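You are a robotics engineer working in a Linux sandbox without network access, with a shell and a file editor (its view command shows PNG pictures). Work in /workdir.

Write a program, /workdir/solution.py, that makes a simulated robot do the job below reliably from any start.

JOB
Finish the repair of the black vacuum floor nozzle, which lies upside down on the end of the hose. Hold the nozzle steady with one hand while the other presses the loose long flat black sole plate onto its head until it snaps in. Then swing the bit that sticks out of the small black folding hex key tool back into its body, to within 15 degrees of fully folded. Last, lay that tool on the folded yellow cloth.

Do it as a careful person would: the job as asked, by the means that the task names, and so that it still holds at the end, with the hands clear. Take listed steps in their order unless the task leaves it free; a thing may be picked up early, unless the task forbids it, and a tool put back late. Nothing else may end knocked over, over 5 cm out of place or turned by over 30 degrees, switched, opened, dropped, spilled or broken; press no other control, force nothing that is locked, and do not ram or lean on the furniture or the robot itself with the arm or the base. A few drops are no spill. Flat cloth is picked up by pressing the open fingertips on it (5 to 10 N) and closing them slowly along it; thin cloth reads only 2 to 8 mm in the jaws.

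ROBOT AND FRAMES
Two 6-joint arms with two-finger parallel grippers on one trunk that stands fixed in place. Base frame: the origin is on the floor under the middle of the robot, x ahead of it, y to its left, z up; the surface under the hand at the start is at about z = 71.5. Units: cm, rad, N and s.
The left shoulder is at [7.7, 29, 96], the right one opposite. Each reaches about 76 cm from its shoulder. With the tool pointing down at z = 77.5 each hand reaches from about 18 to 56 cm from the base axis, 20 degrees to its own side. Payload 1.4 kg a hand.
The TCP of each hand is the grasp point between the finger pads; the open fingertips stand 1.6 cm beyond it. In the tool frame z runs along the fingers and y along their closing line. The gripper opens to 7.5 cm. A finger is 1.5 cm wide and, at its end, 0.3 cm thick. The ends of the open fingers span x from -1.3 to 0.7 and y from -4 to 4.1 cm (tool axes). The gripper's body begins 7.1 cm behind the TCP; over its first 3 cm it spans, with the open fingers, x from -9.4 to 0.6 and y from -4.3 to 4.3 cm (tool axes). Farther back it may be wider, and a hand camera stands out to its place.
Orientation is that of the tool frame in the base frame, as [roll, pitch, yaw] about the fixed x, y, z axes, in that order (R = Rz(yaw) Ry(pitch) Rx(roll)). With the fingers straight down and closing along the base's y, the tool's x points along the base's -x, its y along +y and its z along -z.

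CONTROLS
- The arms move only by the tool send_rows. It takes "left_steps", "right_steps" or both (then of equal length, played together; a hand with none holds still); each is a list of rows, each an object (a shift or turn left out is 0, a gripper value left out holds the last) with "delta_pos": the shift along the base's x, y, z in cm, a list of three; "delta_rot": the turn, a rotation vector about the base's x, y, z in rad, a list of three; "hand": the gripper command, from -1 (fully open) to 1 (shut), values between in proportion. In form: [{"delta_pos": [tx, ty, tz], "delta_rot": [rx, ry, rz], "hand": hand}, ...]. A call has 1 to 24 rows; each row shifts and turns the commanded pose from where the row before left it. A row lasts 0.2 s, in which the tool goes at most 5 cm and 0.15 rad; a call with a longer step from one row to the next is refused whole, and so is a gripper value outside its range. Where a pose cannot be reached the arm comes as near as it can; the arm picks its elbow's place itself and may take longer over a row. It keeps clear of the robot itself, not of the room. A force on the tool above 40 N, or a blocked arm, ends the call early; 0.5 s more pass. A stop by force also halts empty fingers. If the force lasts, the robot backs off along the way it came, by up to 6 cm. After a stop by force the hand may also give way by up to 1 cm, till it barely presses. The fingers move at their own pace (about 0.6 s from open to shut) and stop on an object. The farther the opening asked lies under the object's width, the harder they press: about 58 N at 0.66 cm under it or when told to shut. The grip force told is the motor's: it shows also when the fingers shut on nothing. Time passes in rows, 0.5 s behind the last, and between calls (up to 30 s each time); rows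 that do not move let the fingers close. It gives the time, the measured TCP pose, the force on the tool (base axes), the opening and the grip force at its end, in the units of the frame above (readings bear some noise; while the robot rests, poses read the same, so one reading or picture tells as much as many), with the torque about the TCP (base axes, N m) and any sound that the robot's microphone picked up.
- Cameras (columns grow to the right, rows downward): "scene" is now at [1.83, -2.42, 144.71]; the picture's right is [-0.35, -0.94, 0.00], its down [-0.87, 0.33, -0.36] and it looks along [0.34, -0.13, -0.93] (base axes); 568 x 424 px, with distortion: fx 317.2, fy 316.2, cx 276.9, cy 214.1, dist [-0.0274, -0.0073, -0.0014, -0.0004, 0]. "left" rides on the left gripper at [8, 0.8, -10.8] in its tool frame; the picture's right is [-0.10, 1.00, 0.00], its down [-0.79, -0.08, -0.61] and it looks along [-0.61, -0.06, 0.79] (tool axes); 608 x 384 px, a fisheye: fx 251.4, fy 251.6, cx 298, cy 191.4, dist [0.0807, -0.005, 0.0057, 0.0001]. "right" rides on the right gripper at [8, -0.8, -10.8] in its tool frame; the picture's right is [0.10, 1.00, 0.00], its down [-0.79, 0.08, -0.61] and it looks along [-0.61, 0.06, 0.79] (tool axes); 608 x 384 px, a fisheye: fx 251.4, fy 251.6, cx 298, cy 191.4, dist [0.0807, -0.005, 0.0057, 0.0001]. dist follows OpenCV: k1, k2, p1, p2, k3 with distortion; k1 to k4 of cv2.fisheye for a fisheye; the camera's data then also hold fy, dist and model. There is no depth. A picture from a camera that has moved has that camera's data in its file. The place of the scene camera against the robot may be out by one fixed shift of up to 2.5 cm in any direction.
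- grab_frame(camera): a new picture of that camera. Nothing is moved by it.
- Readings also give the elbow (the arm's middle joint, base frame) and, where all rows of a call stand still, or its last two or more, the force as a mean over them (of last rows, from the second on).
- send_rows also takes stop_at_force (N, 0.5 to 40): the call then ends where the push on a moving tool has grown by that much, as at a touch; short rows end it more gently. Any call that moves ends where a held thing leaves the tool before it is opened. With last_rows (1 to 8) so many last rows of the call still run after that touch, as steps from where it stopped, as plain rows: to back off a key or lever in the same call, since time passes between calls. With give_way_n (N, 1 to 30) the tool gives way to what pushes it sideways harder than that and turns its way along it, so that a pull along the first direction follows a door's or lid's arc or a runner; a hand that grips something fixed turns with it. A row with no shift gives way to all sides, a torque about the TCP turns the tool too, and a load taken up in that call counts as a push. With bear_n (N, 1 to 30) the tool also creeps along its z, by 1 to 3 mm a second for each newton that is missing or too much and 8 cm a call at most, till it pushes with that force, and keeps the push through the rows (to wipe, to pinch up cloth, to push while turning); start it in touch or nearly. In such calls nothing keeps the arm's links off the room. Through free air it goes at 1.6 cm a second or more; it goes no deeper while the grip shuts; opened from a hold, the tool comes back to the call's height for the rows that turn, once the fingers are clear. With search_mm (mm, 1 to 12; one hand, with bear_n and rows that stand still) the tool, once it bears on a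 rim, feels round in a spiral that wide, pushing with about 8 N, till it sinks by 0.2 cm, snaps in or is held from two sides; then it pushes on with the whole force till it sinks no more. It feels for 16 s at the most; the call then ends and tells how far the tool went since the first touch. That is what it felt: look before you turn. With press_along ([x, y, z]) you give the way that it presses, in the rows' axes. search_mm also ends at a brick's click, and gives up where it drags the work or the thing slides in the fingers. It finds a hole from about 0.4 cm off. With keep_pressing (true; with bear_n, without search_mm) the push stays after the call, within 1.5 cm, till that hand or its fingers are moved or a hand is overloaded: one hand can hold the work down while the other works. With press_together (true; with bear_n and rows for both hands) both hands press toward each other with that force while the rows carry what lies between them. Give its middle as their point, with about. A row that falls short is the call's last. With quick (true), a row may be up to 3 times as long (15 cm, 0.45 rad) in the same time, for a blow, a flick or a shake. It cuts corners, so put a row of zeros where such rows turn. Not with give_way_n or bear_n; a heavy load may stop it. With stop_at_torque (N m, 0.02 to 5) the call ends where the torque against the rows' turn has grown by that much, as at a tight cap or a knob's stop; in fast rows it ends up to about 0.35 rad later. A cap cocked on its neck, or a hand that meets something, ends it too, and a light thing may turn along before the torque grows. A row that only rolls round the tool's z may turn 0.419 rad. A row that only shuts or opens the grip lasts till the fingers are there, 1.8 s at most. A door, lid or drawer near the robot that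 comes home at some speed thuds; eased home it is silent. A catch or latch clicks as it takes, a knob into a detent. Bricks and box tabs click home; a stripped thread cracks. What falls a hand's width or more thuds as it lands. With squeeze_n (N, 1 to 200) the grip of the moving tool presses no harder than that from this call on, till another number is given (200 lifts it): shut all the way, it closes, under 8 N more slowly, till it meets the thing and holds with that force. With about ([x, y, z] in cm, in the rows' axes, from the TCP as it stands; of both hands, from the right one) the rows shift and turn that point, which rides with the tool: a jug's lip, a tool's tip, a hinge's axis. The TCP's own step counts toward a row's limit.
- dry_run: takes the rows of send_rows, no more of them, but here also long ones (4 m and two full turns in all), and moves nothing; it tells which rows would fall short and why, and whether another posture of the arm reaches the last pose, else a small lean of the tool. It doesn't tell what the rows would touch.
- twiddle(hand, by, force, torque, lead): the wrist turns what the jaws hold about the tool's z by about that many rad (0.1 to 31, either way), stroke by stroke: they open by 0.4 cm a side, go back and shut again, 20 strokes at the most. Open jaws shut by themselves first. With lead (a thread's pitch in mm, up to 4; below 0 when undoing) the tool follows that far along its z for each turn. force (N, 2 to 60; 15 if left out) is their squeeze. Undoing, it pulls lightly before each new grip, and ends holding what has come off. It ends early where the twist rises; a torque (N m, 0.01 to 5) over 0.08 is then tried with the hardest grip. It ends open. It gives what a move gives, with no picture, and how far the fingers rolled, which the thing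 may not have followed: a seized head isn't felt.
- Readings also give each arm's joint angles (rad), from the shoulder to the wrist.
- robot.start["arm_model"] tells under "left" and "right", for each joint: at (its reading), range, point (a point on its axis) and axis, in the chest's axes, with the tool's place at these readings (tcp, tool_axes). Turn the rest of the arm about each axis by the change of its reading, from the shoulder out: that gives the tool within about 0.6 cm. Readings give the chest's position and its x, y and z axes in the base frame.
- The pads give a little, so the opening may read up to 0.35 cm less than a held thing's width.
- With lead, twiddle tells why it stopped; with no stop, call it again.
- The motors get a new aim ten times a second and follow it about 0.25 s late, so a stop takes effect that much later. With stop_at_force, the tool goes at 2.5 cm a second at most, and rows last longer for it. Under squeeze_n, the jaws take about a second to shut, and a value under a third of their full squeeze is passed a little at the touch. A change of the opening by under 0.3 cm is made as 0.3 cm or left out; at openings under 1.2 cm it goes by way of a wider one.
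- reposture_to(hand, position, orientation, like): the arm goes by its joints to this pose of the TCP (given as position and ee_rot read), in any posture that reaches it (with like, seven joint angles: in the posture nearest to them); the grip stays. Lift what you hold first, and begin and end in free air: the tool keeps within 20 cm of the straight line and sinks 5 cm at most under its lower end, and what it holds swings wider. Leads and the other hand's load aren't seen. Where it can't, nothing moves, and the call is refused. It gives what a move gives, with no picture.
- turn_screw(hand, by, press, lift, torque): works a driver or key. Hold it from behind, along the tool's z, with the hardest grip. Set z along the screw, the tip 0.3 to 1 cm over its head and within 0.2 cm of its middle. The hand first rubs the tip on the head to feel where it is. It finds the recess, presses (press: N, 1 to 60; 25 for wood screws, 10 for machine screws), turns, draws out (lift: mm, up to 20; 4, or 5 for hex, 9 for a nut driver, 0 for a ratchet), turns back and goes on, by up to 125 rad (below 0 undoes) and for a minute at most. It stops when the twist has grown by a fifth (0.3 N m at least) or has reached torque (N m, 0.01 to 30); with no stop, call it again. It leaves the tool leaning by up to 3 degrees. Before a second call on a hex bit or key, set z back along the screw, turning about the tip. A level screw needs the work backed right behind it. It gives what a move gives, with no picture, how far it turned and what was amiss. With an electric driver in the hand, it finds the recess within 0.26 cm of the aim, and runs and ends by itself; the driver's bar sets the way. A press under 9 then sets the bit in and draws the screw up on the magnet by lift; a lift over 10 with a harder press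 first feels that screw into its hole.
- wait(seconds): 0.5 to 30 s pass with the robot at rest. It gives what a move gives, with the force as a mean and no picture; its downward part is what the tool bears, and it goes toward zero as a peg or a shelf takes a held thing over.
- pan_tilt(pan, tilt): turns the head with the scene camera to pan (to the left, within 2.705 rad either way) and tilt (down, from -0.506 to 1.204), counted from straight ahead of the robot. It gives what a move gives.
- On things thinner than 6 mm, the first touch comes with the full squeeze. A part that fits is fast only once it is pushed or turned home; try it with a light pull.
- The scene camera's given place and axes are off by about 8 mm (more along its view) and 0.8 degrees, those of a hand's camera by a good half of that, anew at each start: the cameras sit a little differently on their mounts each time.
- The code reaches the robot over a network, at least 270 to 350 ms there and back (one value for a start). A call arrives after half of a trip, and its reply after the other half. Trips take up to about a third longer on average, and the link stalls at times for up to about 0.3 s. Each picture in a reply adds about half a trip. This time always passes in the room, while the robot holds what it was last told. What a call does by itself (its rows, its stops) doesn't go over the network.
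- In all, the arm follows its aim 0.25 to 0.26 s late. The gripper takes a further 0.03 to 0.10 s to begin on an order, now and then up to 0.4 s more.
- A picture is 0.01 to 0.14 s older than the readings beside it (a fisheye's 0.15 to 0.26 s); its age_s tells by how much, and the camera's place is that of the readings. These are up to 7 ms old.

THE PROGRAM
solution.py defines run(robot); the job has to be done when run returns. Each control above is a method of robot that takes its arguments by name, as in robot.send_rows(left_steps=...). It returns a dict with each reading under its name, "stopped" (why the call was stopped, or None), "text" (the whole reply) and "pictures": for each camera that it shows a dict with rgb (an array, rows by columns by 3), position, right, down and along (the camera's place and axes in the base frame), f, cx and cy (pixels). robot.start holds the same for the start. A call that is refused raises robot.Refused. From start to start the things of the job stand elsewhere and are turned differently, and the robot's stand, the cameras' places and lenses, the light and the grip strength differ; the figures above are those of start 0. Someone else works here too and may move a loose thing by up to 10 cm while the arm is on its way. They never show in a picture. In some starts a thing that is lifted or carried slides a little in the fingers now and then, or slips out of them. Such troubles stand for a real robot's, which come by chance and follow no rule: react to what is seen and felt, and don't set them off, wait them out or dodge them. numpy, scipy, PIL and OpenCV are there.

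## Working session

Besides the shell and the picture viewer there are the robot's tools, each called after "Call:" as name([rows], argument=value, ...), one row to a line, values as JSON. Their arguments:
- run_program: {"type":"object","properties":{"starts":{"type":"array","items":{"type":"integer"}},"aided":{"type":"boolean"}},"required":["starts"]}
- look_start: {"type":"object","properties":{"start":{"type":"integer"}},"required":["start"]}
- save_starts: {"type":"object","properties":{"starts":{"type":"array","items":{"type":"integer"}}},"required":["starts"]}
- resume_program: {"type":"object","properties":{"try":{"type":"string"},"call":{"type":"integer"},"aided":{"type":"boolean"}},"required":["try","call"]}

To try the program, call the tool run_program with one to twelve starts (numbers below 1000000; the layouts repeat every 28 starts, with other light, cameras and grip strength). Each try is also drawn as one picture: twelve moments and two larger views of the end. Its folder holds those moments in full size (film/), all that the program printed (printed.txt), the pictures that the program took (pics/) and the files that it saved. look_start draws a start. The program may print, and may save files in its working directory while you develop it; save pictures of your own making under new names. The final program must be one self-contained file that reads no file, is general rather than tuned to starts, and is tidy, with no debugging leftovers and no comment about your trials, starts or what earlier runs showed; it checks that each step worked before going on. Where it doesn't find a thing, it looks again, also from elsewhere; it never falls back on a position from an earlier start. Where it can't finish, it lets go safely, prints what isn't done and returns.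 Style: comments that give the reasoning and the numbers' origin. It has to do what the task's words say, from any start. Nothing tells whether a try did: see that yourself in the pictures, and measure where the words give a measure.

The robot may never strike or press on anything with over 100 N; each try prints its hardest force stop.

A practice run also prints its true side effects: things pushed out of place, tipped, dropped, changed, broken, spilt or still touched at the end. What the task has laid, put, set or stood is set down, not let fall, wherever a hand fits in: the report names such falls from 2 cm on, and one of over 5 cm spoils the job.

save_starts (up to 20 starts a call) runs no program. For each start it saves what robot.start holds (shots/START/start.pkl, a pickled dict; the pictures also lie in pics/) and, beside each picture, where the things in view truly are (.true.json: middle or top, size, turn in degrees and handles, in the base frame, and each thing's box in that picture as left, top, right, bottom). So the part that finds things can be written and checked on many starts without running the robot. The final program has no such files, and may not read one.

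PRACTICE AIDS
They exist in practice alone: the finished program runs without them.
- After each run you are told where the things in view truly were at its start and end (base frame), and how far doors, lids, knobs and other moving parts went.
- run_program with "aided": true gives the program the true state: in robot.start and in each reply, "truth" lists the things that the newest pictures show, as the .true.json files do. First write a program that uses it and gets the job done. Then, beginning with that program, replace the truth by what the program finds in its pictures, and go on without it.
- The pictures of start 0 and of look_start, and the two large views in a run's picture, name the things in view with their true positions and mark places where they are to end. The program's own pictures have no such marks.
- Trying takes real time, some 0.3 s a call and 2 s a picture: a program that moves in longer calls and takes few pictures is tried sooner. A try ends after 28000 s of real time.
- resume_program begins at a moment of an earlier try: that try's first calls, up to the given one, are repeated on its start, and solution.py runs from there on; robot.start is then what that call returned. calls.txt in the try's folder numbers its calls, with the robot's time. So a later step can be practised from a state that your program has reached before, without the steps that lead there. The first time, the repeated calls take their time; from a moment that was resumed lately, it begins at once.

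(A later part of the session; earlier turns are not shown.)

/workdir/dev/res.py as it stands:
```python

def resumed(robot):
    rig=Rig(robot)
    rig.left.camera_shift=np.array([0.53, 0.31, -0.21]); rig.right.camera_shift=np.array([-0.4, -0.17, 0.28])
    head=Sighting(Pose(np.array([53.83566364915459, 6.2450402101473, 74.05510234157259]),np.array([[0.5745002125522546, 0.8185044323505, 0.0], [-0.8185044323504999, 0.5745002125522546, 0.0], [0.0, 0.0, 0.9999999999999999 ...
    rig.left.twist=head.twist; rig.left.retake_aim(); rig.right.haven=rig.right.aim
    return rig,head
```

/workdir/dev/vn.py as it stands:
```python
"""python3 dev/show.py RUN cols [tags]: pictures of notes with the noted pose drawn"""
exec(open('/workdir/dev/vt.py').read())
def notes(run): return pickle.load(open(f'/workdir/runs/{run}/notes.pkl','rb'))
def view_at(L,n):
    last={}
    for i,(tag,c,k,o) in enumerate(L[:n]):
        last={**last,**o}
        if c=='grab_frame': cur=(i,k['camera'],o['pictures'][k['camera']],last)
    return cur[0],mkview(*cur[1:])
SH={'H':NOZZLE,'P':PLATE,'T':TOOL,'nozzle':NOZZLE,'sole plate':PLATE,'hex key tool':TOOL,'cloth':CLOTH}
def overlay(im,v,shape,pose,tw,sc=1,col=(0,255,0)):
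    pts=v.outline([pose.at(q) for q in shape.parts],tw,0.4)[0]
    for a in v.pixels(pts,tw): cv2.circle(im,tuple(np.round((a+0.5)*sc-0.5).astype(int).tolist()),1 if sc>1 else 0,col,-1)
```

View /workdir/view/a.png

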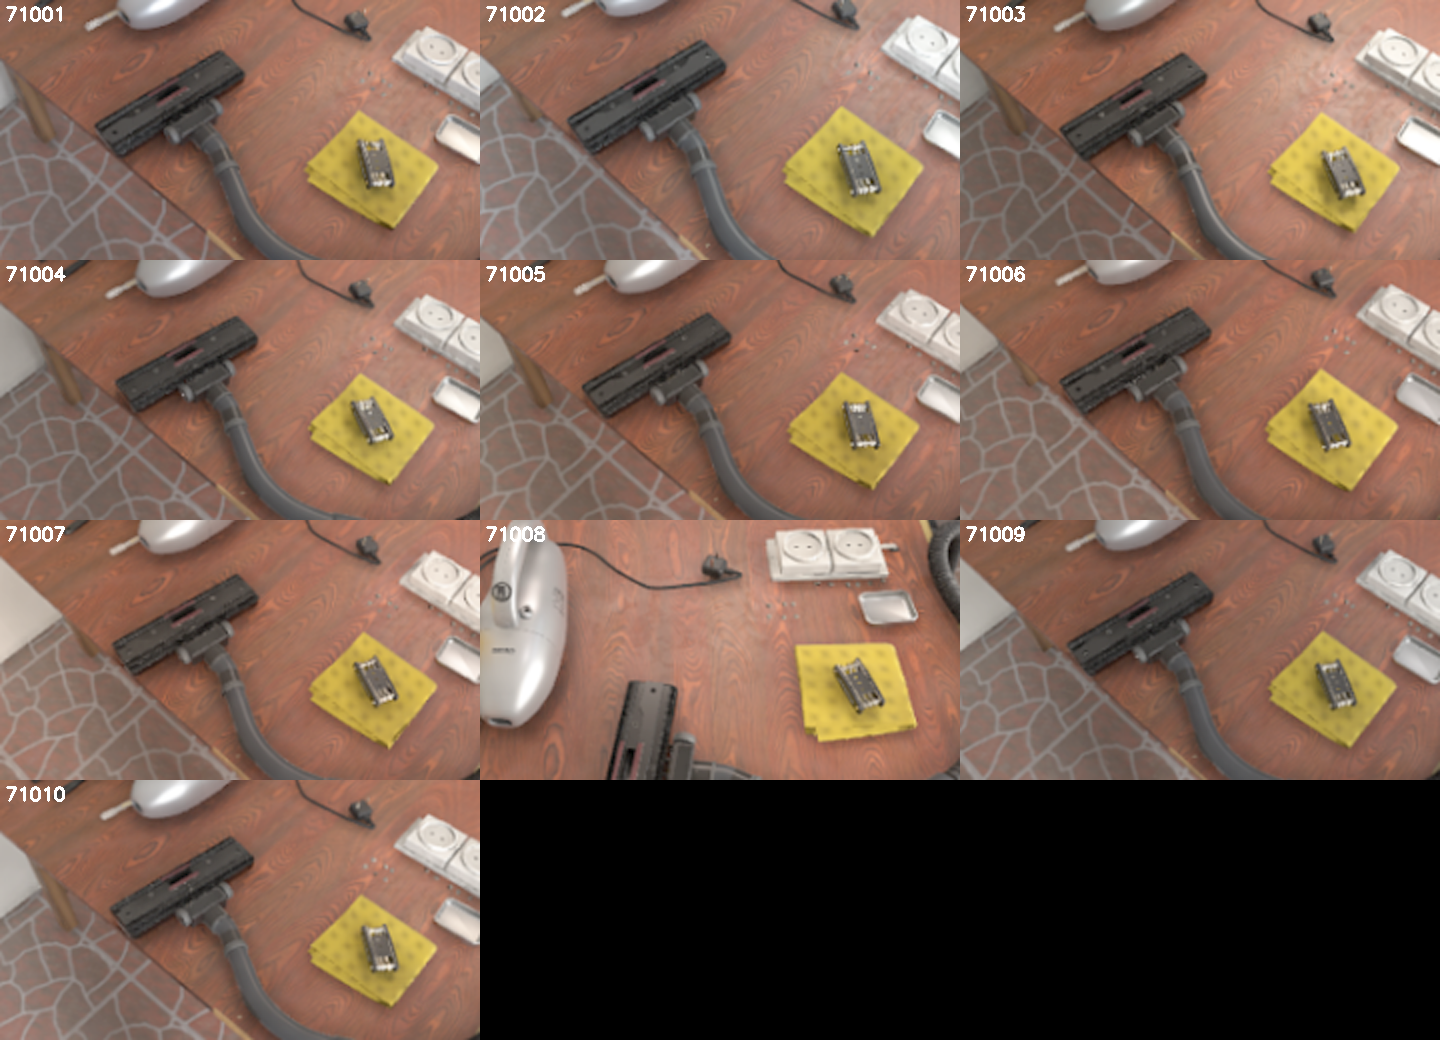

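Call:
run_program(starts=[71011,71012,71013,71014,71015,71016,71017,71018,71019])

```text
start 71011: the program ran to its end; ended at 346 s after 234 calls; force stops 0; side effects: none; picture: runs/067_start71011/film.png
truly, at the start (base frame, cm): vacuum floor nozzle middle [45.2, 2.1, 73.5], turned 105.0 degrees; nozzle head middle [53.7, 6.5, 72.8], turned to 0.0 degrees (shut -14.0, open 14.0); fold-out cross-head bit middle [53.1, -23.9, 72.5], turned to 178.0 degrees (shut 0.0, open 180.0); folding hex key tool middle [55.6, -19.3, 72.6], turned 153.0 degrees; folded cleaning cloth middle [39.6, -24.0, 72.5], turned -135.0 degrees; vacuum hose handle middle [30.8, -9.4, 73.4], turned 105.0 degrees; near nozzle wheel middle [46.4, 6.9, 74.4], turned to 0.0 degrees (shut 0.0, open 360.0); steel parts dish middle [44.2, -40.7, 72.3], turned -131.0 degrees; far nozzle wheel middle [51.4, -0.5, 74.4], turned to 0.0 degrees (shut 0.0, open 360.0)
truly, at the end (base frame, cm): vacuum floor nozzle middle [45.4, 2.3, 73.5], turned 102.0 degrees; nozzle head middle [54.1, 6.2, 72.8], turned to -0.0 degrees (shut -14.0, open 14.0); folding hex key tool middle [39.5, -24.4, 74.6], turned -79.0 degrees; folded cleaning cloth middle [39.5, -24.2, 72.5], turned -136.0 degrees; six millimetre hex key middle [37.5, -25.4, 74.7], turned to 0.1 degrees (shut 0.0, open 180.0); five millimetre hex key middle [37.3, -24.5, 74.7], turned to 0.1 degrees (shut 0.0, open 180.0); four millimetre hex key middle [37.2, -23.9, 74.7], turned to 0.1 degrees (shut 0.0, open 180.0); steel parts dish middle [44.2, -40.7, 72.3], turned -131.0 degrees; vacuum hose handle middle [30.7, -8.8, 73.4], turned 105.0 degrees; near nozzle wheel middle [46.9, 7.1, 74.4], turned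 to 0.0 degrees (shut 0.0, open 360.0)
truly, parts that move: nozzle head turns from -14 (shut) to 14 (open) degrees: 0 at the start, 0 to 0.1 on the way, -0 at the end; fold-out cross-head bit turns from 0 (shut) to 180 (open) degrees: 178 at the start, 12.9 to 179 on the way, 13 at the end; near nozzle wheel turns from 0 (shut) to 360 (open) degrees: 0 at the start, 0 to 0 on the way, 0 at the end; far nozzle wheel turns from 0 (shut) to 360 (open) degrees: 0 at the start, 0 to 0 on the way, 0 at the end; two millimetre hex key turns from 0 (shut) to 180 (open) degrees: 0 at the start, 0 to 0.1 on the way, 0.1 at the end; six millimetre hex key turns from 0 (shut) to 180 (open) degrees: 0 at the start, 0 to 0.1 on the way, 0.1 at the end; five millimetre hex key turns from 0 (shut) to 180 (open) degrees: 0 at the start, 0 to 0.1 on the way, 0.1 at the end; four millimetre hex key turns from 0 (shut) to 180 (open) degrees: 0 at the start, 0 to 0.1 on the way, 0.1 at the end
Done: the sole plate is snapped in, and the folded tool lies on the cloth.

start 71012: the program ran to its end; ended at 368 s after 252 calls; force stops 0; side effects: none; picture: runs/067_start71012/film.png
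truly, at the start (base frame, cm): vacuum floor nozzle middle [45.2, 2.1, 73.5], turned 105.0 degrees; nozzle head middle [53.7, 6.5, 72.8], turned to 0.0 degrees (shut -14.0, open 14.0); fold-out cross-head bit middle [49.9, -14.4, 72.5], turned to 178.0 degrees (shut 0.0, open 180.0); folding hex key tool middle [54.3, -17.4, 72.6], turned 58.0 degrees; folded cleaning cloth middle [39.6, -24.0, 72.5], turned -135.0 degrees; vacuum hose handle middle [30.8, -9.4, 73.4], turned 105.0 degrees; steel parts dish middle [44.2, -40.7, 72.3], turned -131.0 degrees; far nozzle wheel middle [51.4, -0.5, 74.4], turned to 0.0 degrees (shut 0.0, open 360.0); near nozzle wheel middle [46.4, 6.9, 74.4], turned to 0.0 degrees (shut 0.0, open 360.0)
truly, at the end (base frame, cm): vacuum floor nozzle middle [45.1, 2.5, 73.5], turned 105.0 degrees; nozzle head middle [53.6, 6.9, 72.8], turned to -0.0 degrees (shut -14.0, open 14.0); folding hex key tool middle [38.6, -24.9, 74.6], turned -85.0 degrees; folded cleaning cloth middle [39.6, -24.5, 72.5], turned -135.0 degrees; six millimetre hex key middle [36.6, -25.7, 74.7], turned to 0.2 degrees (shut 0.0, open 180.0); five millimetre hex key middle [36.5, -24.8, 74.7], turned to 0.2 degrees (shut 0.0, open 180.0); steel parts dish middle [44.2, -40.7, 72.3], turned -131.0 degrees; four millimetre hex key middle [36.4, -24.1, 74.7], turned to 0.2 degrees (shut 0.0, open 180.0); vacuum hose handle middle [30.8, -9.1, 73.4], turned 106.0 degrees; near nozzle wheel middle [46.3, 7.4, 74.4], turned to 0.0 degrees (shut 0.0, open 360.0)
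truly, parts that move: nozzle head turns from -14 (shut) to 14 (open) degrees: 0 at the start, 0 to 0.5 on the way, -0 at the end; fold-out cross-head bit turns from 0 (shut) to 180 (open) degrees: 178 at the start, 12.8 to 180 on the way, 12.9 at the end; far nozzle wheel turns from 0 (shut) to 360 (open) degrees: 0 at the start, 0 to 0 on the way, 0 at the end; near nozzle wheel turns from 0 (shut) to 360 (open) degrees: 0 at the start, 0 to 0 on the way, 0 at the end; two millimetre hex key turns from 0 (shut) to 180 (open) degrees: 0 at the start, 0 to 0.2 on the way, 0.2 at the end; fan speed knob turns from 0 (shut) to 100 (open) degrees: 0 at the start, 0 to 0 on the way, 0 at the end; three millimetre hex key turns from 0 (shut) to 180 (open) degrees: 0 at the start, 0 to 0.3 on the way, 0.3 at the end; six millimetre hex key turns from 0 (shut) to 180 (open) degrees: 0 at the start, 0 to 0.2 on the way, 0.2 at the end
Done: the sole plate is snapped in, and the folded tool lies on the cloth.

start 71013: the program ran to its end; ended at 359 s after 236 calls; force stops 0; side effects: none; picture: runs/067_start71013/film.png
truly, at the start (base frame, cm): vacuum floor nozzle middle [45.2, 2.1, 73.5], turned 105.0 degrees; nozzle head middle [53.7, 6.5, 72.8], turned to 0.0 degrees (shut -14.0, open 14.0); folding hex key tool middle [56.2, -13.2, 72.6], turned -150.0 degrees; folded cleaning cloth middle [39.6, -24.0, 72.5], turned -135.0 degrees; vacuum hose handle middle [30.8, -9.4, 73.4], turned 105.0 degrees; steel parts dish middle [44.2, -40.7, 72.3], turned -131.0 degrees; six millimetre hex key middle [54.7, -11.7, 72.7], turned to 0.0 degrees (shut 0.0, open 180.0); five millimetre hex key middle [55.4, -11.3, 72.7], turned to 0.0 degrees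 (shut 0.0, open 180.0); four millimetre hex key middle [56.0, -11.0, 72.7], turned to 0.0 degrees (shut 0.0, open 180.0); far nozzle wheel middle [51.4, -0.5, 74.4], turned to 0.0 degrees (shut 0.0, open 360.0); near nozzle wheel middle [46.4, 6.9, 74.4], turned to 0.0 degrees (shut 0.0, open 360.0)
truly, at the end (base frame, cm): vacuum floor nozzle middle [45.3, 2.1, 73.5], turned 105.0 degrees; nozzle head middle [53.8, 6.5, 72.8], turned to -0.0 degrees (shut -14.0, open 14.0); fold-out cross-head bit middle [37.4, -23.7, 74.3], turned to 12.9 degrees (shut 0.0, open 180.0); folding hex key tool middle [38.8, -23.8, 74.6], turned 97.0 degrees; folded cleaning cloth middle [39.6, -23.8, 72.5], turned -135.0 degrees; two millimetre hex key middle [36.9, -24.9, 74.7], turned to 0.1 degrees (shut 0.0, open 180.0); steel parts dish middle [44.2, -40.7, 72.3], turned -131.0 degrees; three millimetre hex key middle [36.6, -23.1, 74.7], turned to 0.1 degrees (shut 0.0, open 180.0); five millimetre hex key middle [41.0, -23.8, 74.7], turned to 0.1 degrees (shut 0.0, open 180.0); six millimetre hex key middle [40.8, -22.9, 74.7], turned to 0.1 degrees (shut 0.0, open 180.0); plastic chip middle [15.2, -22.7, 71.6], turned -165.0 degrees; vacuum hose handle middle [30.8, -9.4, 73.4], turned 105.0 degrees
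truly, parts that move: nozzle head turns from -14 (shut) to 14 (open) degrees: 0 at the start, 0 to 0.5 on the way, -0 at the end; six millimetre hex key turns from 0 (shut) to 180 (open) degrees: 0 at the start, 0 to 0.1 on the way, 0.1 at the end; five millimetre hex key turns from 0 (shut) to 180 (open) degrees: 0 at the start, 0 to 0.1 on the way, 0.1 at the end; four millimetre hex key turns from 0 (shut) to 180 (open) degrees: 0 at the start, 0 to 0.1 on the way, 0.1 at the end; far nozzle wheel turns from 0 (shut) to 360 (open) degrees: 0 at the start, 0 to 0 on the way, 0 at the end; near nozzle wheel turns from 0 (shut) to 360 (open) degrees: 0 at the start, 0 to 0 on the way, 0 at the end; fold-out cross-head bit turns from 0 (shut) to 180 (open) degrees: 178 at the start, 12.8 to 180 on the way, 12.9 at the end; fan speed knob turns from 0 (shut) to 100 (open) degrees: 0 at the start, 0 to 0 on the way, 0 at the end
Done: the sole plate is snapped in, and the folded tool lies on the cloth.

start 71014: the program ran to its end; ended at 467 s after 313 calls; force stops 0; side effects: none; picture: runs/067_start71014/film.png
truly, at the start (base frame, cm): vacuum floor nozzle middle [48.8, -1.5, 73.5], turned 105.0 degrees; nozzle head middle [57.2, 2.9, 72.8], turned to 0.0 degrees (shut -14.0, open 14.0); fold-out cross-head bit middle [51.7, -20.1, 72.5], turned to 178.0 degrees (shut 0.0, open 180.0); folding hex key tool middle [56.8, -18.8, 72.6], turned 106.0 degrees; folded cleaning cloth middle [43.1, -27.6, 72.5], turned -135.0 degrees; vacuum hose handle middle [34.3, -13.0, 73.4], turned 105.0 degrees; steel parts dish middle [47.7, -44.2, 72.3], turned -131.0 degrees; far nozzle wheel middle [54.9, -4.0, 74.4], turned to 0.0 degrees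 (shut 0.0, open 360.0); near nozzle wheel middle [49.9, 3.4, 74.4], turned to 0.0 degrees (shut 0.0, open 360.0)
truly, at the end (base frame, cm): vacuum floor nozzle middle [48.7, -1.0, 73.5], turned 104.0 degrees; nozzle head middle [57.2, 3.3, 72.8], turned to -0.0 degrees (shut -14.0, open 14.0); folding hex key tool middle [42.5, -27.9, 74.6], turned -85.0 degrees; folded cleaning cloth middle [43.0, -27.7, 72.5], turned -135.0 degrees; six millimetre hex key middle [40.5, -28.7, 74.7], turned to 0.2 degrees (shut 0.0, open 180.0); five millimetre hex key middle [40.4, -27.8, 74.7], turned to 0.2 degrees (shut 0.0, open 180.0); four millimetre hex key middle [40.3, -27.1, 74.7], turned to 0.2 degrees (shut 0.0, open 180.0); steel parts dish middle [47.7, -44.2, 72.3], turned -131.0 degrees; vacuum hose handle middle [34.3, -12.6, 73.4], turned 106.0 degrees; plastic chip middle [33.0, -4.8, 71.6], turned -165.0 degrees
truly, parts that move: nozzle head turns from -14 (shut) to 14 (open) degrees: 0 at the start, 0 to 0 on the way, -0 at the end; fold-out cross-head bit turns from 0 (shut) to 180 (open) degrees: 178 at the start, 12.8 to 180 on the way, 12.9 at the end; far nozzle wheel turns from 0 (shut) to 360 (open) degrees: 0 at the start, 0 to 0 on the way, 0 at the end; near nozzle wheel turns from 0 (shut) to 360 (open) degrees: 0 at the start, 0 to 0 on the way, 0 at the end; fan speed knob turns from 0 (shut) to 100 (open) degrees: 0 at the start, 0 to 0 on the way, 0 at the end; three millimetre hex key turns from 0 (shut) to 180 (open) degrees: 0 at the start, 0 to 0.2 on the way, 0.2 at the end; six millimetre hex key turns from 0 (shut) to 180 (open) degrees: 0 at the start, 0 to 0.2 on the way, 0.2 at the end; five millimetre hex key turns from 0 (shut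) to 180 (open) degrees: 0 at the start, 0 to 0.2 on the way, 0.2 at the end
folding the bit: stopped in row 6 (right hand): the held thing left the tool; the commanded pose is now the measured one
laying the tool on the cloth: stopped in row 6 (right hand): the held thing left the tool; the commanded pose is now the measured one
Done: the sole plate is snapped in, and the folded tool lies on the cloth.

start 71015: the program ran to its end; ended at 284 s after 182 calls; force stops 0; side effects: none; picture: runs/067_start71015/film.png
truly, at the start (base frame, cm): vacuum floor nozzle middle [45.2, 2.1, 73.5], turned 105.0 degrees; nozzle head middle [53.7, 6.5, 72.8], turned to 0.0 degrees (shut -14.0, open 14.0); folding hex key tool middle [54.7, -12.9, 72.6], turned -51.0 degrees; folded cleaning cloth middle [39.6, -24.0, 72.5], turned -135.0 degrees; vacuum hose handle middle [30.8, -9.4, 73.4], turned 105.0 degrees; far nozzle wheel middle [51.4, -0.5, 74.4], turned to 0.0 degrees (shut 0.0, open 360.0); near nozzle wheel middle [46.4, 6.9, 74.4], turned to 0.0 degrees (shut 0.0, open 360.0); steel parts dish middle [44.2, -40.7, 72.3], turned -131.0 degrees
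truly, at the end (base frame, cm): vacuum floor nozzle middle [45.2, 2.2, 73.5], turned 105.0 degrees; nozzle head middle [53.7, 6.6, 72.8], turned to -0.0 degrees (shut -14.0, open 14.0); fold-out cross-head bit middle [37.4, -24.4, 74.3], turned to 12.1 degrees (shut 0.0, open 180.0); folding hex key tool middle [38.8, -24.3, 74.6], turned 104.0 degrees; folded cleaning cloth middle [39.6, -23.9, 72.5], turned -135.0 degrees; two millimetre hex key middle [36.9, -25.7, 74.7], turned to 0.1 degrees (shut 0.0, open 180.0); three millimetre hex key middle [36.5, -23.9, 74.7], turned to 0.1 degrees (shut 0.0, open 180.0); steel parts dish middle [44.2, -40.7, 72.3], turned -131.0 degrees; five millimetre hex key middle [40.9, -24.0, 74.7], turned to 0.1 degrees (shut 0.0, open 180.0); six millimetre hex key middle [40.7, -23.2, 74.7], turned to 0.1 degrees (shut 0.0, open 180.0); plastic chip middle [15.2, -22.7, 71.6], turned -165.0 degrees; vacuum hose handle middle [30.8, -9.3, 73.4], turned 105.0 degrees
truly, parts that move: nozzle head turns from -14 (shut) to 14 (open) degrees: 0 at the start, -0.1 to 0 on the way, -0 at the end; far nozzle wheel turns from 0 (shut) to 360 (open) degrees: 0 at the start, 0 to 0 on the way, 0 at the end; near nozzle wheel turns from 0 (shut) to 360 (open) degrees: 0 at the start, 0 to 0 on the way, 0 at the end; fold-out cross-head bit turns from 0 (shut) to 180 (open) degrees: 178 at the start, 12 to 180 on the way, 12.1 at the end; six millimetre hex key turns from 0 (shut) to 180 (open) degrees: 0 at the start, 0 to 0.1 on the way, 0.1 at the end; five millimetre hex key turns from 0 (shut) to 180 (open) degrees: 0 at the start, 0 to 0.1 on the way, 0.1 at the end; four millimetre hex key turns from 0 (shut) to 180 (open) degrees: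 0 at the start, 0 to 0.1 on the way, 0.1 at the end; three millimetre hex key turns from 0 (shut) to 180 (open) degrees: 0 at the start, 0 to 0.1 on the way, 0.1 at the end
Done: the sole plate is snapped in, and the folded tool lies on the cloth.

start 71016: the program ran to its end; ended at 296 s after 189 calls; force stops 0; side effects: none; picture: runs/067_start71016/film.png
truly, at the start (base frame, cm): vacuum floor nozzle middle [35.5, -1.5, 73.5], turned 150.0 degrees; nozzle head middle [38.4, 7.6, 72.8], turned to 0.0 degrees (shut -14.0, open 14.0); fold-out cross-head bit middle [51.8, -1.5, 72.5], turned to 178.0 degrees (shut 0.0, open 180.0); folding hex key tool middle [51.6, -6.8, 72.6], turned 0.0 degrees; folded cleaning cloth middle [50.0, -24.0, 72.5], turned -90.0 degrees; near nozzle wheel middle [32.9, 2.7, 74.4], turned to 0.0 degrees (shut 0.0, open 360.0); vacuum hose handle middle [33.4, -19.9, 73.4], turned 150.0 degrees; far nozzle wheel middle [41.7, 1.0, 74.4], turned to 0.0 degrees (shut 0.0, open 360.0); nozzle sole plate middle [39.0, 20.1, 72.0], turned -90.0 degrees; hand vacuum dust cup middle [50.4, 25.8, 76.8], turned -95.0 degrees; hand vacuum switch middle [58.9, 25.0, 86.4], turned to -11.0 degrees (shut -11.0, open 11.0); clear-handled screwdriver middle [46.8, 31.1, 72.0], turned -99.0 degrees; fan speed knob middle [53.0, 39.4, 97.5], turned to 0.0 degrees (shut 0.0, open 100.0); silver hand vacuum middle [66.7, 24.3, 79.7], turned -95.0 degrees; fan front grille middle [54.5, 45.2, 87.0], turned -91.0 degrees; black-handled paint brush middle [46.0, 43.7, 72.1], turned -89.0 degrees
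truly, at the end (base frame, cm): vacuum floor nozzle middle [35.4, -1.5, 73.5], turned 150.0 degrees; nozzle head middle [38.3, 7.6, 72.8], turned to -0.0 degrees (shut -14.0, open 14.0); fold-out cross-head bit middle [51.8, -23.8, 74.3], turned to 12.5 degrees (shut 0.0, open 180.0); folding hex key tool middle [50.4, -23.7, 74.6], turned -87.0 degrees; folded cleaning cloth middle [50.0, -24.2, 72.5], turned -90.0 degrees; fan speed knob middle [53.0, 39.4, 97.5], turned to 0.0 degrees (shut 0.0, open 100.0); fan front grille middle [54.5, 45.2, 87.0], turned -91.0 degrees; black dusting brush attachment middle [43.2, 49.9, 73.4], turned -86.0 degrees; clear-handled screwdriver middle [46.8, 31.1, 72.0], turned -99.0 degrees; black-handled paint brush middle [46.0, 43.7, 72.1], turned -89.0 degrees; vacuum hose handle middle [33.4, -19.9, 73.4], turned 150.0 degrees; fan rotor middle [58.7, 45.2, 87.0], turned to -0.0 degrees (shut 0.0, open 360.0); six millimetre hex key middle [48.4, -24.4, 74.7], turned to 0.1 degrees (shut 0.0, open 180.0); five millimetre hex key middle [48.3, -23.5, 74.7], turned to 0.1 degrees (shut 0.0, open 180.0); hand vacuum dust cup middle [50.4, 25.8, 76.8], turned -95.0 degrees; yellow desk fan middle [60.2, 45.1, 86.2], turned -91.0 degrees
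truly, parts that move: nozzle head turns from -14 (shut) to 14 (open) degrees: 0 at the start, 0 to 0 on the way, -0 at the end; fold-out cross-head bit turns from 0 (shut) to 180 (open) degrees: 178 at the start, 12.4 to 180 on the way, 12.5 at the end; near nozzle wheel turns from 0 (shut) to 360 (open) degrees: 0 at the start, 0 to 0 on the way, 0 at the end; far nozzle wheel turns from 0 (shut) to 360 (open) degrees: 0 at the start, 0 to 0 on the way, 0 at the end; hand vacuum switch turns from -11 (shut) to 11 (open) degrees: -11 at the start, -11 to -11 on the way, -11 at the end; fan speed knob turns from 0 (shut) to 100 (open) degrees: 0 at the start, 0 to 0 on the way, 0 at the end; fan rotor turns from 0 (shut) to 360 (open) degrees: -0 at the start, -0 to -0 on the way, -0 at the end; four millimetre hex key turns from 0 (shut) to 180 (open) degrees: 0 at the start, 0 to 0.1 on the way, 0.1 at the end
Done: the sole plate is snapped in, and the folded tool lies on the cloth.

start 71017: the program ran to its end; ended at 692 s after 395 calls; force stops 0; side effects: folding hex key tool was let fall 2 cm into its place; picture: runs/067_start71017/film.png
truly, at the start (base frame, cm): vacuum floor nozzle middle [45.2, 2.1, 73.5], turned 105.0 degrees; nozzle head middle [53.7, 6.5, 72.8], turned to 0.0 degrees (shut -14.0, open 14.0); folding hex key tool middle [62.5, -10.3, 72.6], turned -11.0 degrees; folded cleaning cloth middle [39.6, -24.0, 72.5], turned -135.0 degrees; near nozzle wheel middle [46.4, 6.9, 74.4], turned to 0.0 degrees (shut 0.0, open 360.0); vacuum hose handle middle [30.8, -9.4, 73.4], turned 105.0 degrees; plastic chip middle [15.2, -22.7, 71.6], turned -165.0 degrees; far nozzle wheel middle [51.4, -0.5, 74.4], turned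 to 0.0 degrees (shut 0.0, open 360.0); steel parts dish middle [44.2, -40.7, 72.3], turned -131.0 degrees; nozzle sole plate middle [63.0, 14.9, 72.0], turned -135.0 degrees
truly, at the end (base frame, cm): vacuum floor nozzle middle [45.0, 2.4, 73.5], turned 105.0 degrees; nozzle head middle [53.5, 6.8, 72.8], turned to 0.0 degrees (shut -14.0, open 14.0); fold-out cross-head bit middle [45.4, -13.1, 73.3], turned to 14.6 degrees (shut 0.0, open 180.0); folding hex key tool middle [44.1, -12.3, 73.5], turned -1.0 degrees; folded cleaning cloth middle [39.6, -24.0, 72.5], turned -135.0 degrees; steel parts dish middle [44.2, -40.7, 72.3], turned -131.0 degrees; three millimetre hex key middle [45.4, -14.0, 72.6], turned to 0.5 degrees (shut 0.0, open 180.0); five millimetre hex key middle [42.8, -10.7, 73.8], turned to 2.5 degrees (shut 0.0, open 180.0); vacuum hose handle middle [30.7, -9.2, 73.4], turned 106.0 degrees; six millimetre hex key middle [42.8, -10.7, 72.9], turned to 1.3 degrees (shut 0.0, open 180.0); near nozzle wheel middle [46.2, 7.2, 74.4], turned to 0.0 degrees (shut 0.0, open 360.0)
truly, parts that move: nozzle head turns from -14 (shut) to 14 (open) degrees: 0 at the start, 0 to 0.1 on the way, 0 at the end; near nozzle wheel turns from 0 (shut) to 360 (open) degrees: 0 at the start, 0 to 0 on the way, 0 at the end; far nozzle wheel turns from 0 (shut) to 360 (open) degrees: 0 at the start, 0 to 0 on the way, 0 at the end; fan speed knob turns from 0 (shut) to 100 (open) degrees: 0 at the start, 0 to 0 on the way, 0 at the end; fold-out cross-head bit turns from 0 (shut) to 180 (open) degrees: 178 at the start, 12.4 to 180 on the way, 14.6 at the end; three millimetre hex key turns from 0 (shut) to 180 (open) degrees: 0 at the start, 0 to 0.5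 on the way, 0.5 at the end; five millimetre hex key turns from 0 (shut) to 180 (open) degrees: 0 at the start, 0 to 2.5 on the way, 2.5 at the end; six millimetre hex key turns from 0 (shut) to 180 (open) degrees: 0 at the start, 0 to 1.3 on the way, 1.3 at the end
laying the tool on the cloth: stopped in row 6 (right hand): the held thing left the tool; the commanded pose is now the measured one
laying the tool on the cloth: the hex key tool is not to be seen
laying the tool on the cloth: the hex key tool is not to be seen
laying the tool on the cloth: the hex key tool is not to be seen
laying the tool on the cloth: the hex key tool is not to be seen
laying the tool on the cloth: the hex key tool is not to be seen
laying the tool on the cloth: the hex key tool is not to be seen
laying the tool on the cloth: the hex key tool is not to be seen
laying the tool on the cloth: the hex key tool is not to be seen
laying the tool on the cloth: the hex key tool is not to be seen
Not done: laying the tool on the cloth.

start 71018: the program ran to its end; ended at 503 s after 330 calls; force stops 0; side effects: none; picture: runs/067_start71018/film.png
truly, at the start (base frame, cm): vacuum floor nozzle middle [45.2, 2.1, 73.5], turned 105.0 degrees; nozzle head middle [53.7, 6.5, 72.8], turned to 0.0 degrees (shut -14.0, open 14.0); folding hex key tool middle [58.9, -13.8, 72.6], turned -172.0 degrees; folded cleaning cloth middle [39.6, -24.0, 72.5], turned -135.0 degrees; near nozzle wheel middle [46.4, 6.9, 74.4], turned to 0.0 degrees (shut 0.0, open 360.0); vacuum hose handle middle [30.8, -9.4, 73.4], turned 105.0 degrees; far nozzle wheel middle [51.4, -0.5, 74.4], turned to 0.0 degrees (shut 0.0, open 360.0); plastic chip middle [15.2, -22.7, 71.6], turned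 -165.0 degrees; steel parts dish middle [44.2, -40.7, 72.3], turned -131.0 degrees; nozzle sole plate middle [63.0, 14.9, 72.0], turned -135.0 degrees
truly, at the end (base frame, cm): vacuum floor nozzle middle [45.2, 2.4, 73.5], turned 105.0 degrees; nozzle head middle [53.7, 6.8, 72.8], turned to -0.0 degrees (shut -14.0, open 14.0); fold-out cross-head bit middle [37.6, -24.1, 74.3], turned to 11.4 degrees (shut 0.0, open 180.0); folding hex key tool middle [39.0, -23.9, 74.6], turned 104.0 degrees; folded cleaning cloth middle [39.5, -23.8, 72.5], turned -135.0 degrees; two millimetre hex key middle [37.2, -25.3, 74.7], turned to 0.8 degrees (shut 0.0, open 180.0); steel parts dish middle [44.2, -40.7, 72.3], turned -131.0 degrees; three millimetre hex key middle [36.7, -23.5, 74.7], turned to 2.8 degrees (shut 0.0, open 180.0); four millimetre hex key middle [41.3, -24.3, 74.6], turned to 0.9 degrees (shut 0.0, open 180.0); five millimetre hex key middle [41.1, -23.7, 74.6], turned to 0.9 degrees (shut 0.0, open 180.0); six millimetre hex key middle [40.9, -22.8, 74.6], turned to 2.0 degrees (shut 0.0, open 180.0); vacuum hose handle middle [30.8, -9.2, 73.4], turned 106.0 degrees; near nozzle wheel middle [46.4, 7.2, 74.4], turned to 0.0 degrees (shut 0.0, open 360.0)
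truly, parts that move: nozzle head turns from -14 (shut) to 14 (open) degrees: 0 at the start, -0.1 to 0 on the way, -0 at the end; near nozzle wheel turns from 0 (shut) to 360 (open) degrees: 0 at the start, 0 to 0 on the way, 0 at the end; far nozzle wheel turns from 0 (shut) to 360 (open) degrees: 0 at the start, 0 to 0 on the way, 0 at the end; fold-out cross-head bit turns from 0 (shut) to 180 (open) degrees: 178 at the start, 11.3 to 179.3 on the way, 11.4 at the end; fan speed knob turns from 0 (shut) to 100 (open) degrees: 0 at the start, 0 to 0 on the way, 0 at the end; six millimetre hex key turns from 0 (shut) to 180 (open) degrees: 0 at the start, 0 to 2 on the way, 2 at the end; five millimetre hex key turns from 0 (shut) to 180 (open) degrees: 0 at the start, 0 to 0.9 on the way, 0.9 at the end; four millimetre hex key turns from 0 (shut) to 180 (open) degrees: 0 at the start, 0 to 0.9 on the way, 0.9 at the end
folding the bit: stopped in row 5 (right hand): the held thing left the tool; the commanded pose is now the measured one
laying the tool on the cloth: stopped in row 6 (right hand): the held thing left the tool; the commanded pose is now the measured one
Done: the sole plate is snapped in, and the folded tool lies on the cloth.

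start 71019: the program ran to its end; ended at 286 s after 190 calls; force stops 0; side effects: none; picture: runs/067_start71019/film.png
truly, at the start (base frame, cm): vacuum floor nozzle middle [41.7, -1.5, 73.5], turned 105.0 degrees; nozzle head middle [50.2, 2.9, 72.8], turned to 0.0 degrees (shut -14.0, open 14.0); fold-out cross-head bit middle [58.8, -12.8, 72.5], turned to 178.0 degrees (shut 0.0, open 180.0); folding hex key tool middle [54.7, -16.0, 72.6], turned -50.0 degrees; folded cleaning cloth middle [36.1, -27.6, 72.5], turned -135.0 degrees; vacuum hose handle middle [27.3, -13.0, 73.4], turned 105.0 degrees; six millimetre hex key middle [53.5, -17.9, 72.7], turned to 0.0 degrees (shut 0.0, open 180.0); far nozzle wheel middle [47.9, -4.0, 74.4], turned to 0.0 degrees (shut 0.0, open 360.0); steel parts dish middle [40.7, -44.2, 72.3], turned -131.0 degrees; near nozzle wheel middle [42.9, 3.4, 74.4], turned to 0.0 degrees (shut 0.0, open 360.0); black hand vacuum plug middle [67.5, -32.2, 73.4], turned 110.0 degrees
truly, at the end (base frame, cm): vacuum floor nozzle middle [41.7, -1.3, 73.5], turned 105.0 degrees; nozzle head middle [50.2, 3.1, 72.8], turned to 0.0 degrees (shut -14.0, open 14.0); fold-out cross-head bit middle [33.9, -28.1, 74.3], turned to 12.6 degrees (shut 0.0, open 180.0); folding hex key tool middle [35.3, -28.3, 74.6], turned 91.0 degrees; folded cleaning cloth middle [36.1, -27.6, 72.5], turned -135.0 degrees; two millimetre hex key middle [33.2, -29.2, 74.7], turned to 0.1 degrees (shut 0.0, open 180.0); three millimetre hex key middle [33.2, -27.4, 74.7], turned to 0.1 degrees (shut 0.0, open 180.0); five millimetre hex key middle [37.4, -28.6, 74.7], turned to 0.1 degrees (shut 0.0, open 180.0); six millimetre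 hex key middle [37.4, -27.7, 74.7], turned to 0.1 degrees (shut 0.0, open 180.0); steel parts dish middle [40.7, -44.2, 72.3], turned -131.0 degrees; vacuum hose handle middle [27.3, -12.9, 73.4], turned 105.0 degrees; plastic chip middle [25.9, -4.8, 71.6], turned -165.0 degrees
truly, parts that move: nozzle head turns from -14 (shut) to 14 (open) degrees: 0 at the start, 0 to 0 on the way, 0 at the end; fold-out cross-head bit turns from 0 (shut) to 180 (open) degrees: 178 at the start, 12.5 to 180 on the way, 12.6 at the end; six millimetre hex key turns from 0 (shut) to 180 (open) degrees: 0 at the start, 0 to 0.1 on the way, 0.1 at the end; far nozzle wheel turns from 0 (shut) to 360 (open) degrees: 0 at the start, 0 to 0 on the way, -0 at the end; near nozzle wheel turns from 0 (shut) to 360 (open) degrees: 0 at the start, 0 to 0 on the way, -0 at the end; four millimetre hex key turns from 0 (shut) to 180 (open) degrees: 0 at the start, 0 to 0.1 on the way, 0.1 at the end; five millimetre hex key turns from 0 (shut) to 180 (open) degrees: 0 at the start, 0 to 0.1 on the way, 0.1 at the end; three millimetre hex key turns from 0 (shut) to 180 (open) degrees: 0 at the start, 0 to 0.1 on the way, 0.1 at the end
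Done: the sole plate is snapped in, and the folded tool lies on the cloth.
```

```bash
cd /workdir; ls runs/066_start71003/pics | grep png | tail -8; cat runs/066_start71003/pics/306_right.json | head -c 900; sed -n 1,40p dev/vt.py
```

```text
287_right.png
288_right.png
300_right.png
304_scene.png
306_right.png
310_scene.png
312_scene.png
316_right.png
{"position": [32.35, -11.09, 103.58], "right": [-0.1028, 0.9945, -0.0203], "down": [0.6034, 0.0786, 0.7935], "along": [0.7907, 0.0693, -0.6082], "f": 251.4, "cx": 298.0, "cy": 191.4, "fy": 251.6, "dist": [0.0807, -0.005, 0.0057, 0.0001], "model": "fisheye", "age_s": 0.231}import sys; sys.path.insert(0,'/workdir/dev'); sys.path.insert(0,'/workdir')
from lg import *
import glob
exec(''.join(open(f).read() for f in sorted(glob.glob('/workdir/src/*.py'))))
CS={}; _load=load
def load(run):
    import re,os
    CS.clear(); f=f'/workdir/runs/{run}/out.txt'
    for m in re.finditer(r'camera (\w+) (\S+) \[(.*?)\]',open(f).read() if os.path.exists(f) else ''): CS[m[1]]=np.array(m[3].split(),float)
    return _load(run)
def mkview(c,p,r):
    if c=='scene': return View(p,np.zeros(3))
    h=Pose(np.array(r[c+'_position'],float),Rotation.from_euler('xyz',r[c+'_ee_rot']).as_matrix())
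    return View(p,h.R@CS.get(c,np.zeros(3)),h,r[c+'_width'])
def truths(run):
    T={}
    for t,c,p,r in pics(run):
        th=r['truth']; th=th['things'] if isinstance(th,dict) else th
        for x in th: T.setdefault(x['name'],x)
    h=T['nozzle head']; H=lying(*h['centre'][:2],74.1,heading_of(h['axis'])); t=T['folding hex key tool']
    return H,H@lying(-1.8,12.4,-2.6,0),lying(*t['centre'],t['yaw']+90)
def canvas(v,g=0.7,sc=1):
    im=gam(v.lens['rgb'],g); im[v.free==0]=(im[v.free==0]*0.6+(0,0,70)).astype('uint8')
    return cv2.resize(im,None,fx=sc,fy=sc,interpolation=cv2.INTER_CUBIC)
def draw(im,v,sc=1):
    px,tg,hits,seen=v.last[:4]
    for a,h,s in zip(px,hits,seen):
        if s: cv2.circle(im,tuple(np.round((a+0.5)*sc-0.5).astype(int).tolist()),1 if sc>1 else 0,(0,255,0) if h else (255,0,255),-1)
    return im
def deg(R): return np.degrees(Rotation.from_matrix(R).as_rotvec())
```

View /workdir/runs/067_start71017/film.png

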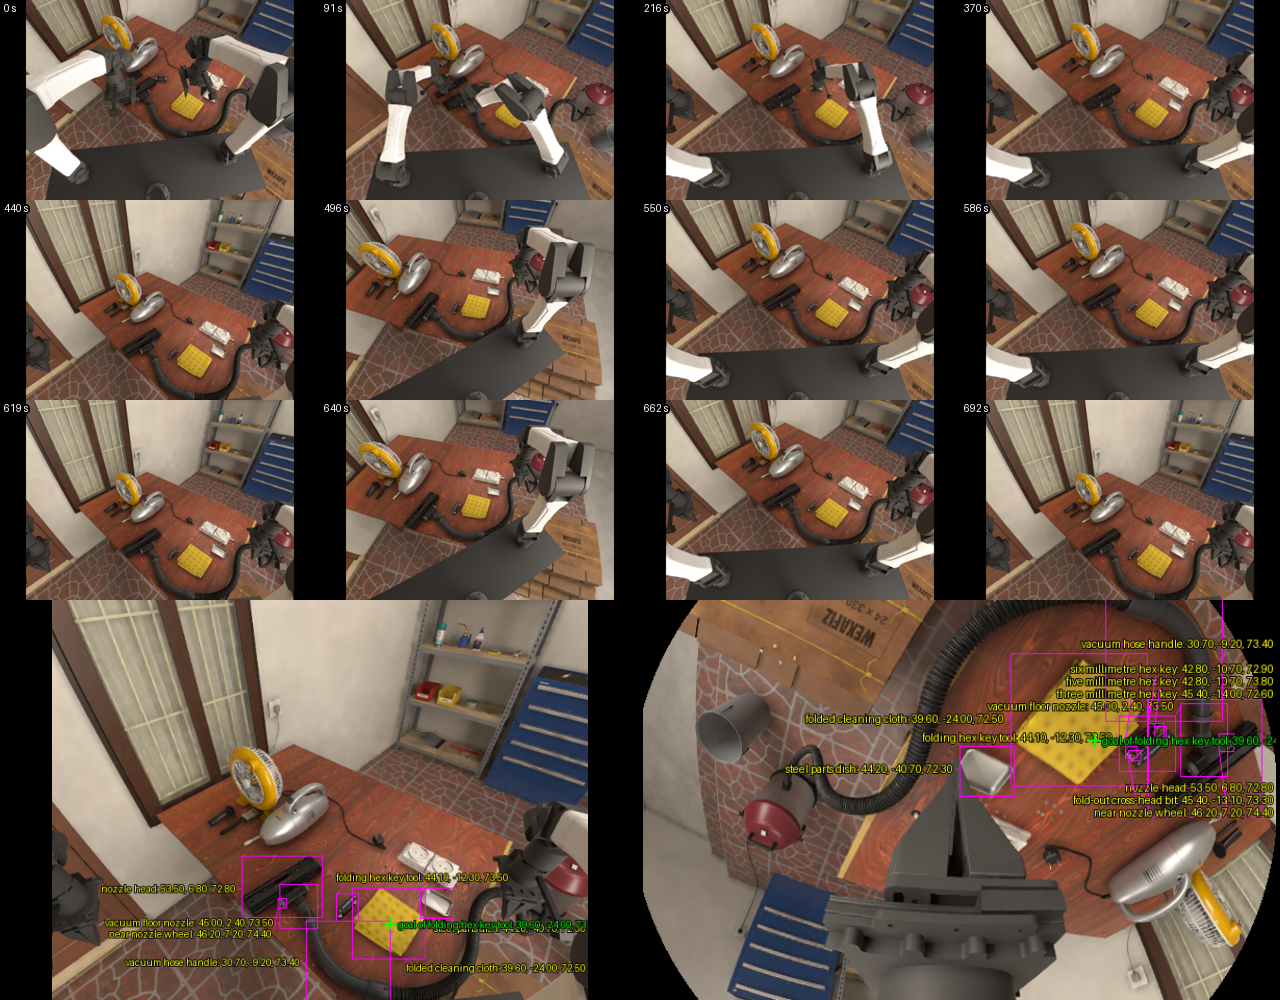

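```bash
cd /workdir; ls runs/067_start71017/pics | grep png | tr '\n' ' '; sed -n 150,200p runs/067_start71017/calls.txt | tr '\n' ';'; cat dev/lg.py | head -40; cat dev/mkres.py
```

```text
000_left.png 000_right.png 000_scene.png 009_left.png 011_left.png 014_left.png 019_right.png 021_right.png 024_right.png 027_scene.png 029_scene.png 035_right.png 052_left.png 055_left.png 058_left.png 083_left.png 099_left.png 126_scene.png 128_scene.png 132_right.png 136_right.png 155_right.png 159_right.png 172_right.png 175_right.png 189_right.png 195_right.png 203_right.png 206_right.png 210_right.png 227_right.png 230_right.png 242_scene.png 244_scene.png 246_scene.png 250_right.png 253_right.png 261_right.png 264_right.png 272_scene.png 274_scene.png 276_right.png 280_scene.png 282_right.png 286_scene.png 288_scene.png 290_scene.png 292_scene.png 294_right.png 298_scene.png 300_right.png 304_scene.png 306_scene.png 308_scene.png 310_scene.png 312_right.png 316_scene.png 318_right.png 322_scene.png 324_scene.png 326_scene.png 328_scene.png 330_right.png 334_scene.png 336_right.png 340_scene.png 342_scene.png 344_scene.png 346_scene.png 348_right.png 352_scene.png 354_right.png 358_scene.png 360_scene.png 362_scene.png 364_scene.png 366_right.png 370_scene.png 372_right.png 376_scene.png 378_scene.png 380_scene.png 382_scene.png 384_right.png 388_scene.png 390_right.png 394_scene.png 396_scene.png 398_scene.png 400_scene.png 402_right.png 406_scene.png 408_right.png 412_scene.png 414_scene.png 416_scene.png 418_scene.png 420_right.png 424_scene.png 426_right.png 430_scene.png 432_scene.png 150 233.4 s send_rows;151 235.5 s send_rows;152 237.7 s send_rows;153 238.9 s send_rows;154 240.8 s send_rows;155 242.1 s send_rows;156 243.8 s send_rows;157 244.1 s dry_run;158 245.9 s send_rows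;159 246.2 s grab_frame;160 247.3 s dry_run;161 247.6 s dry_run;162 248.0 s dry_run;163 248.4 s dry_run;164 252.3 s send_rows;165 252.6 s grab_frame;166 254.2 s send_rows;167 255.4 s send_rows;168 256.7 s send_rows;169 257.9 s send_rows;170 259.7 s send_rows;171 262.0 s send_rows;172 262.3 s grab_frame;173 264.6 s send_rows;174 265.8 s send_rows;175 266.2 s grab_frame;176 272.0 s send_rows;177 274.9 s send_rows;178 275.2 s grab_frame;179 277.0 s send_rows;180 278.3 s send_rows;181 282.2 s send_rows;182 283.6 s send_rows;183 284.9 s send_rows;184 286.1 s send_rows;185 288.4 s send_rows;186 293.0 s send_rows;187 294.4 s send_rows;188 296.3 s send_rows;189 297.5 s send_rows;190 298.7 s send_rows;191 299.1 s dry_run;192 304.1 s send_rows;193 304.5 s grab_frame;194 305.4 s dry_run;195 307.7 s send_rows;196 308.0 s grab_frame;197 310.6 s send_rows;198 312.1 s send_rows;199 313.3 s send_rows;200 315.5 s send_rows;import pickle,sys,numpy as np,cv2,glob
np.set_printoptions(precision=2, suppress=True, linewidth=200)
def load(run): return pickle.load(open(f'/workdir/runs/{run}/log.pkl','rb'))
def pics(run):
    out=[];last={}
    for tag,n,k,o in load(run):
        if isinstance(o,dict):
            last={**last,**o}
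            if n=='grab_frame': out.append((tag,k['camera'],o['pictures'][k['camera']],last))
    return out
def tru(r,name):
    t=r.get('truth'); t=t['things'] if isinstance(t,dict) else t
    for x in t or []:
        if x['name']==name: return x
def gam(a,g=0.6): return (255*(np.asarray(a)/255.)**g).astype('uint8')
def sheet(ims,cols,path='/workdir/view/a.png',sc=1):
    h=max(i.shape[0] for _,i in ims);w=max(i.shape[1] for _,i in ims)
    M=np.zeros((h*((len(ims)+cols-1)//cols),w*cols,3),'uint8')
    for k,(t,i) in enumerate(ims):
        i=np.ascontiguousarray(i if i.ndim==3 else np.dstack([i]*3)).astype('uint8'); cv2.putText(i,str(t),(3,14),0,0.5,(0,255,0),1)
        M[k//cols*h:k//cols*h+i.shape[0],k%cols*w:k%cols*w+i.shape[1]]=i
    if sc!=1: M=cv2.resize(M,None,fx=sc,fy=sc,interpolation=cv2.INTER_AREA if sc<1 else cv2.INTER_CUBIC)
    cv2.imwrite(path,M[...,::-1])
if __name__=='__main__':
    P=pics(sys.argv[1]); sel=sys.argv[3:] 
    sheet([(f'{i} {t}',gam(p['rgb'])) for i,(t,c,p,r) in enumerate(P) if not sel or t in sel or str(i) in sel],int(sys.argv[2]))
"""python3 dev/mkres.py RUN call -> dev/res.py with the head sighting and camera shifts at that call"""
exec(open('/workdir/dev/vn.py').read())
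run,call=sys.argv[1],int(sys.argv[2]); L=load(run)
n=[x for x in notes(run) if x[2]=='nozzle' and x[1] in('top','bare') and x[0]<=call+1][-1]
open('/workdir/dev/res.py','w').write(f'''
def resumed(robot):
    rig=Rig(robot)
    rig.left.camera_shift=np.array({CS['left'].tolist()}); rig.right.camera_shift=np.array({CS['right'].tolist()})
    head=Sighting(Pose(np.array({n[3][0].tolist()}),np.array({n[3][1].tolist()})),np.array({n[4].tolist()}),1)
    rig.left.twist=head.twist; rig.left.retake_aim(); rig.right.haven=rig.right.aim
    return rig,head
''')
print([ (i,L[i][0],L[i][1]) for i in range(call-1,call+2)])
```

```bash
cd /workdir; python3 - <<'E'
import cv2,numpy as np
d='runs/067_start71017/pics/'
ims=[]
for n in ['261_right','264_right','276_right','282_right']:
    im=cv2.imread(d+n+'.png'); im=(255*(im/255)**0.7).astype('uint8'); cv2.putText(im,n,(5,20),0,0.6,(0,255,0),2); ims.append(im)
cv2.imwrite('view/a.png',np.vstack([np.hstack(ims[:2]),np.hstack(ims[2:])]))
E
sed -n 228,250p runs/067_start71017/calls.txt | tr '\n' ';'
```

```text
228 359.4 s grab_frame;229 362.0 s send_rows;230 363.9 s send_rows;231 365.2 s send_rows;232 366.3 s reposture_to;233 369.9 s send_rows;234 371.3 s pan_tilt;235 371.6 s grab_frame;236 373.7 s pan_tilt;237 374.1 s grab_frame;238 380.2 s send_rows;239 380.6 s grab_frame;240 381.8 s reposture_to;241 386.1 s send_rows;242 388.8 s pan_tilt;243 389.1 s grab_frame;244 393.3 s send_rows;245 393.7 s grab_frame;246 394.9 s reposture_to;247 397.3 s send_rows;248 400.4 s pan_tilt;249 400.8 s grab_frame;250 403.8 s pan_tilt;
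```

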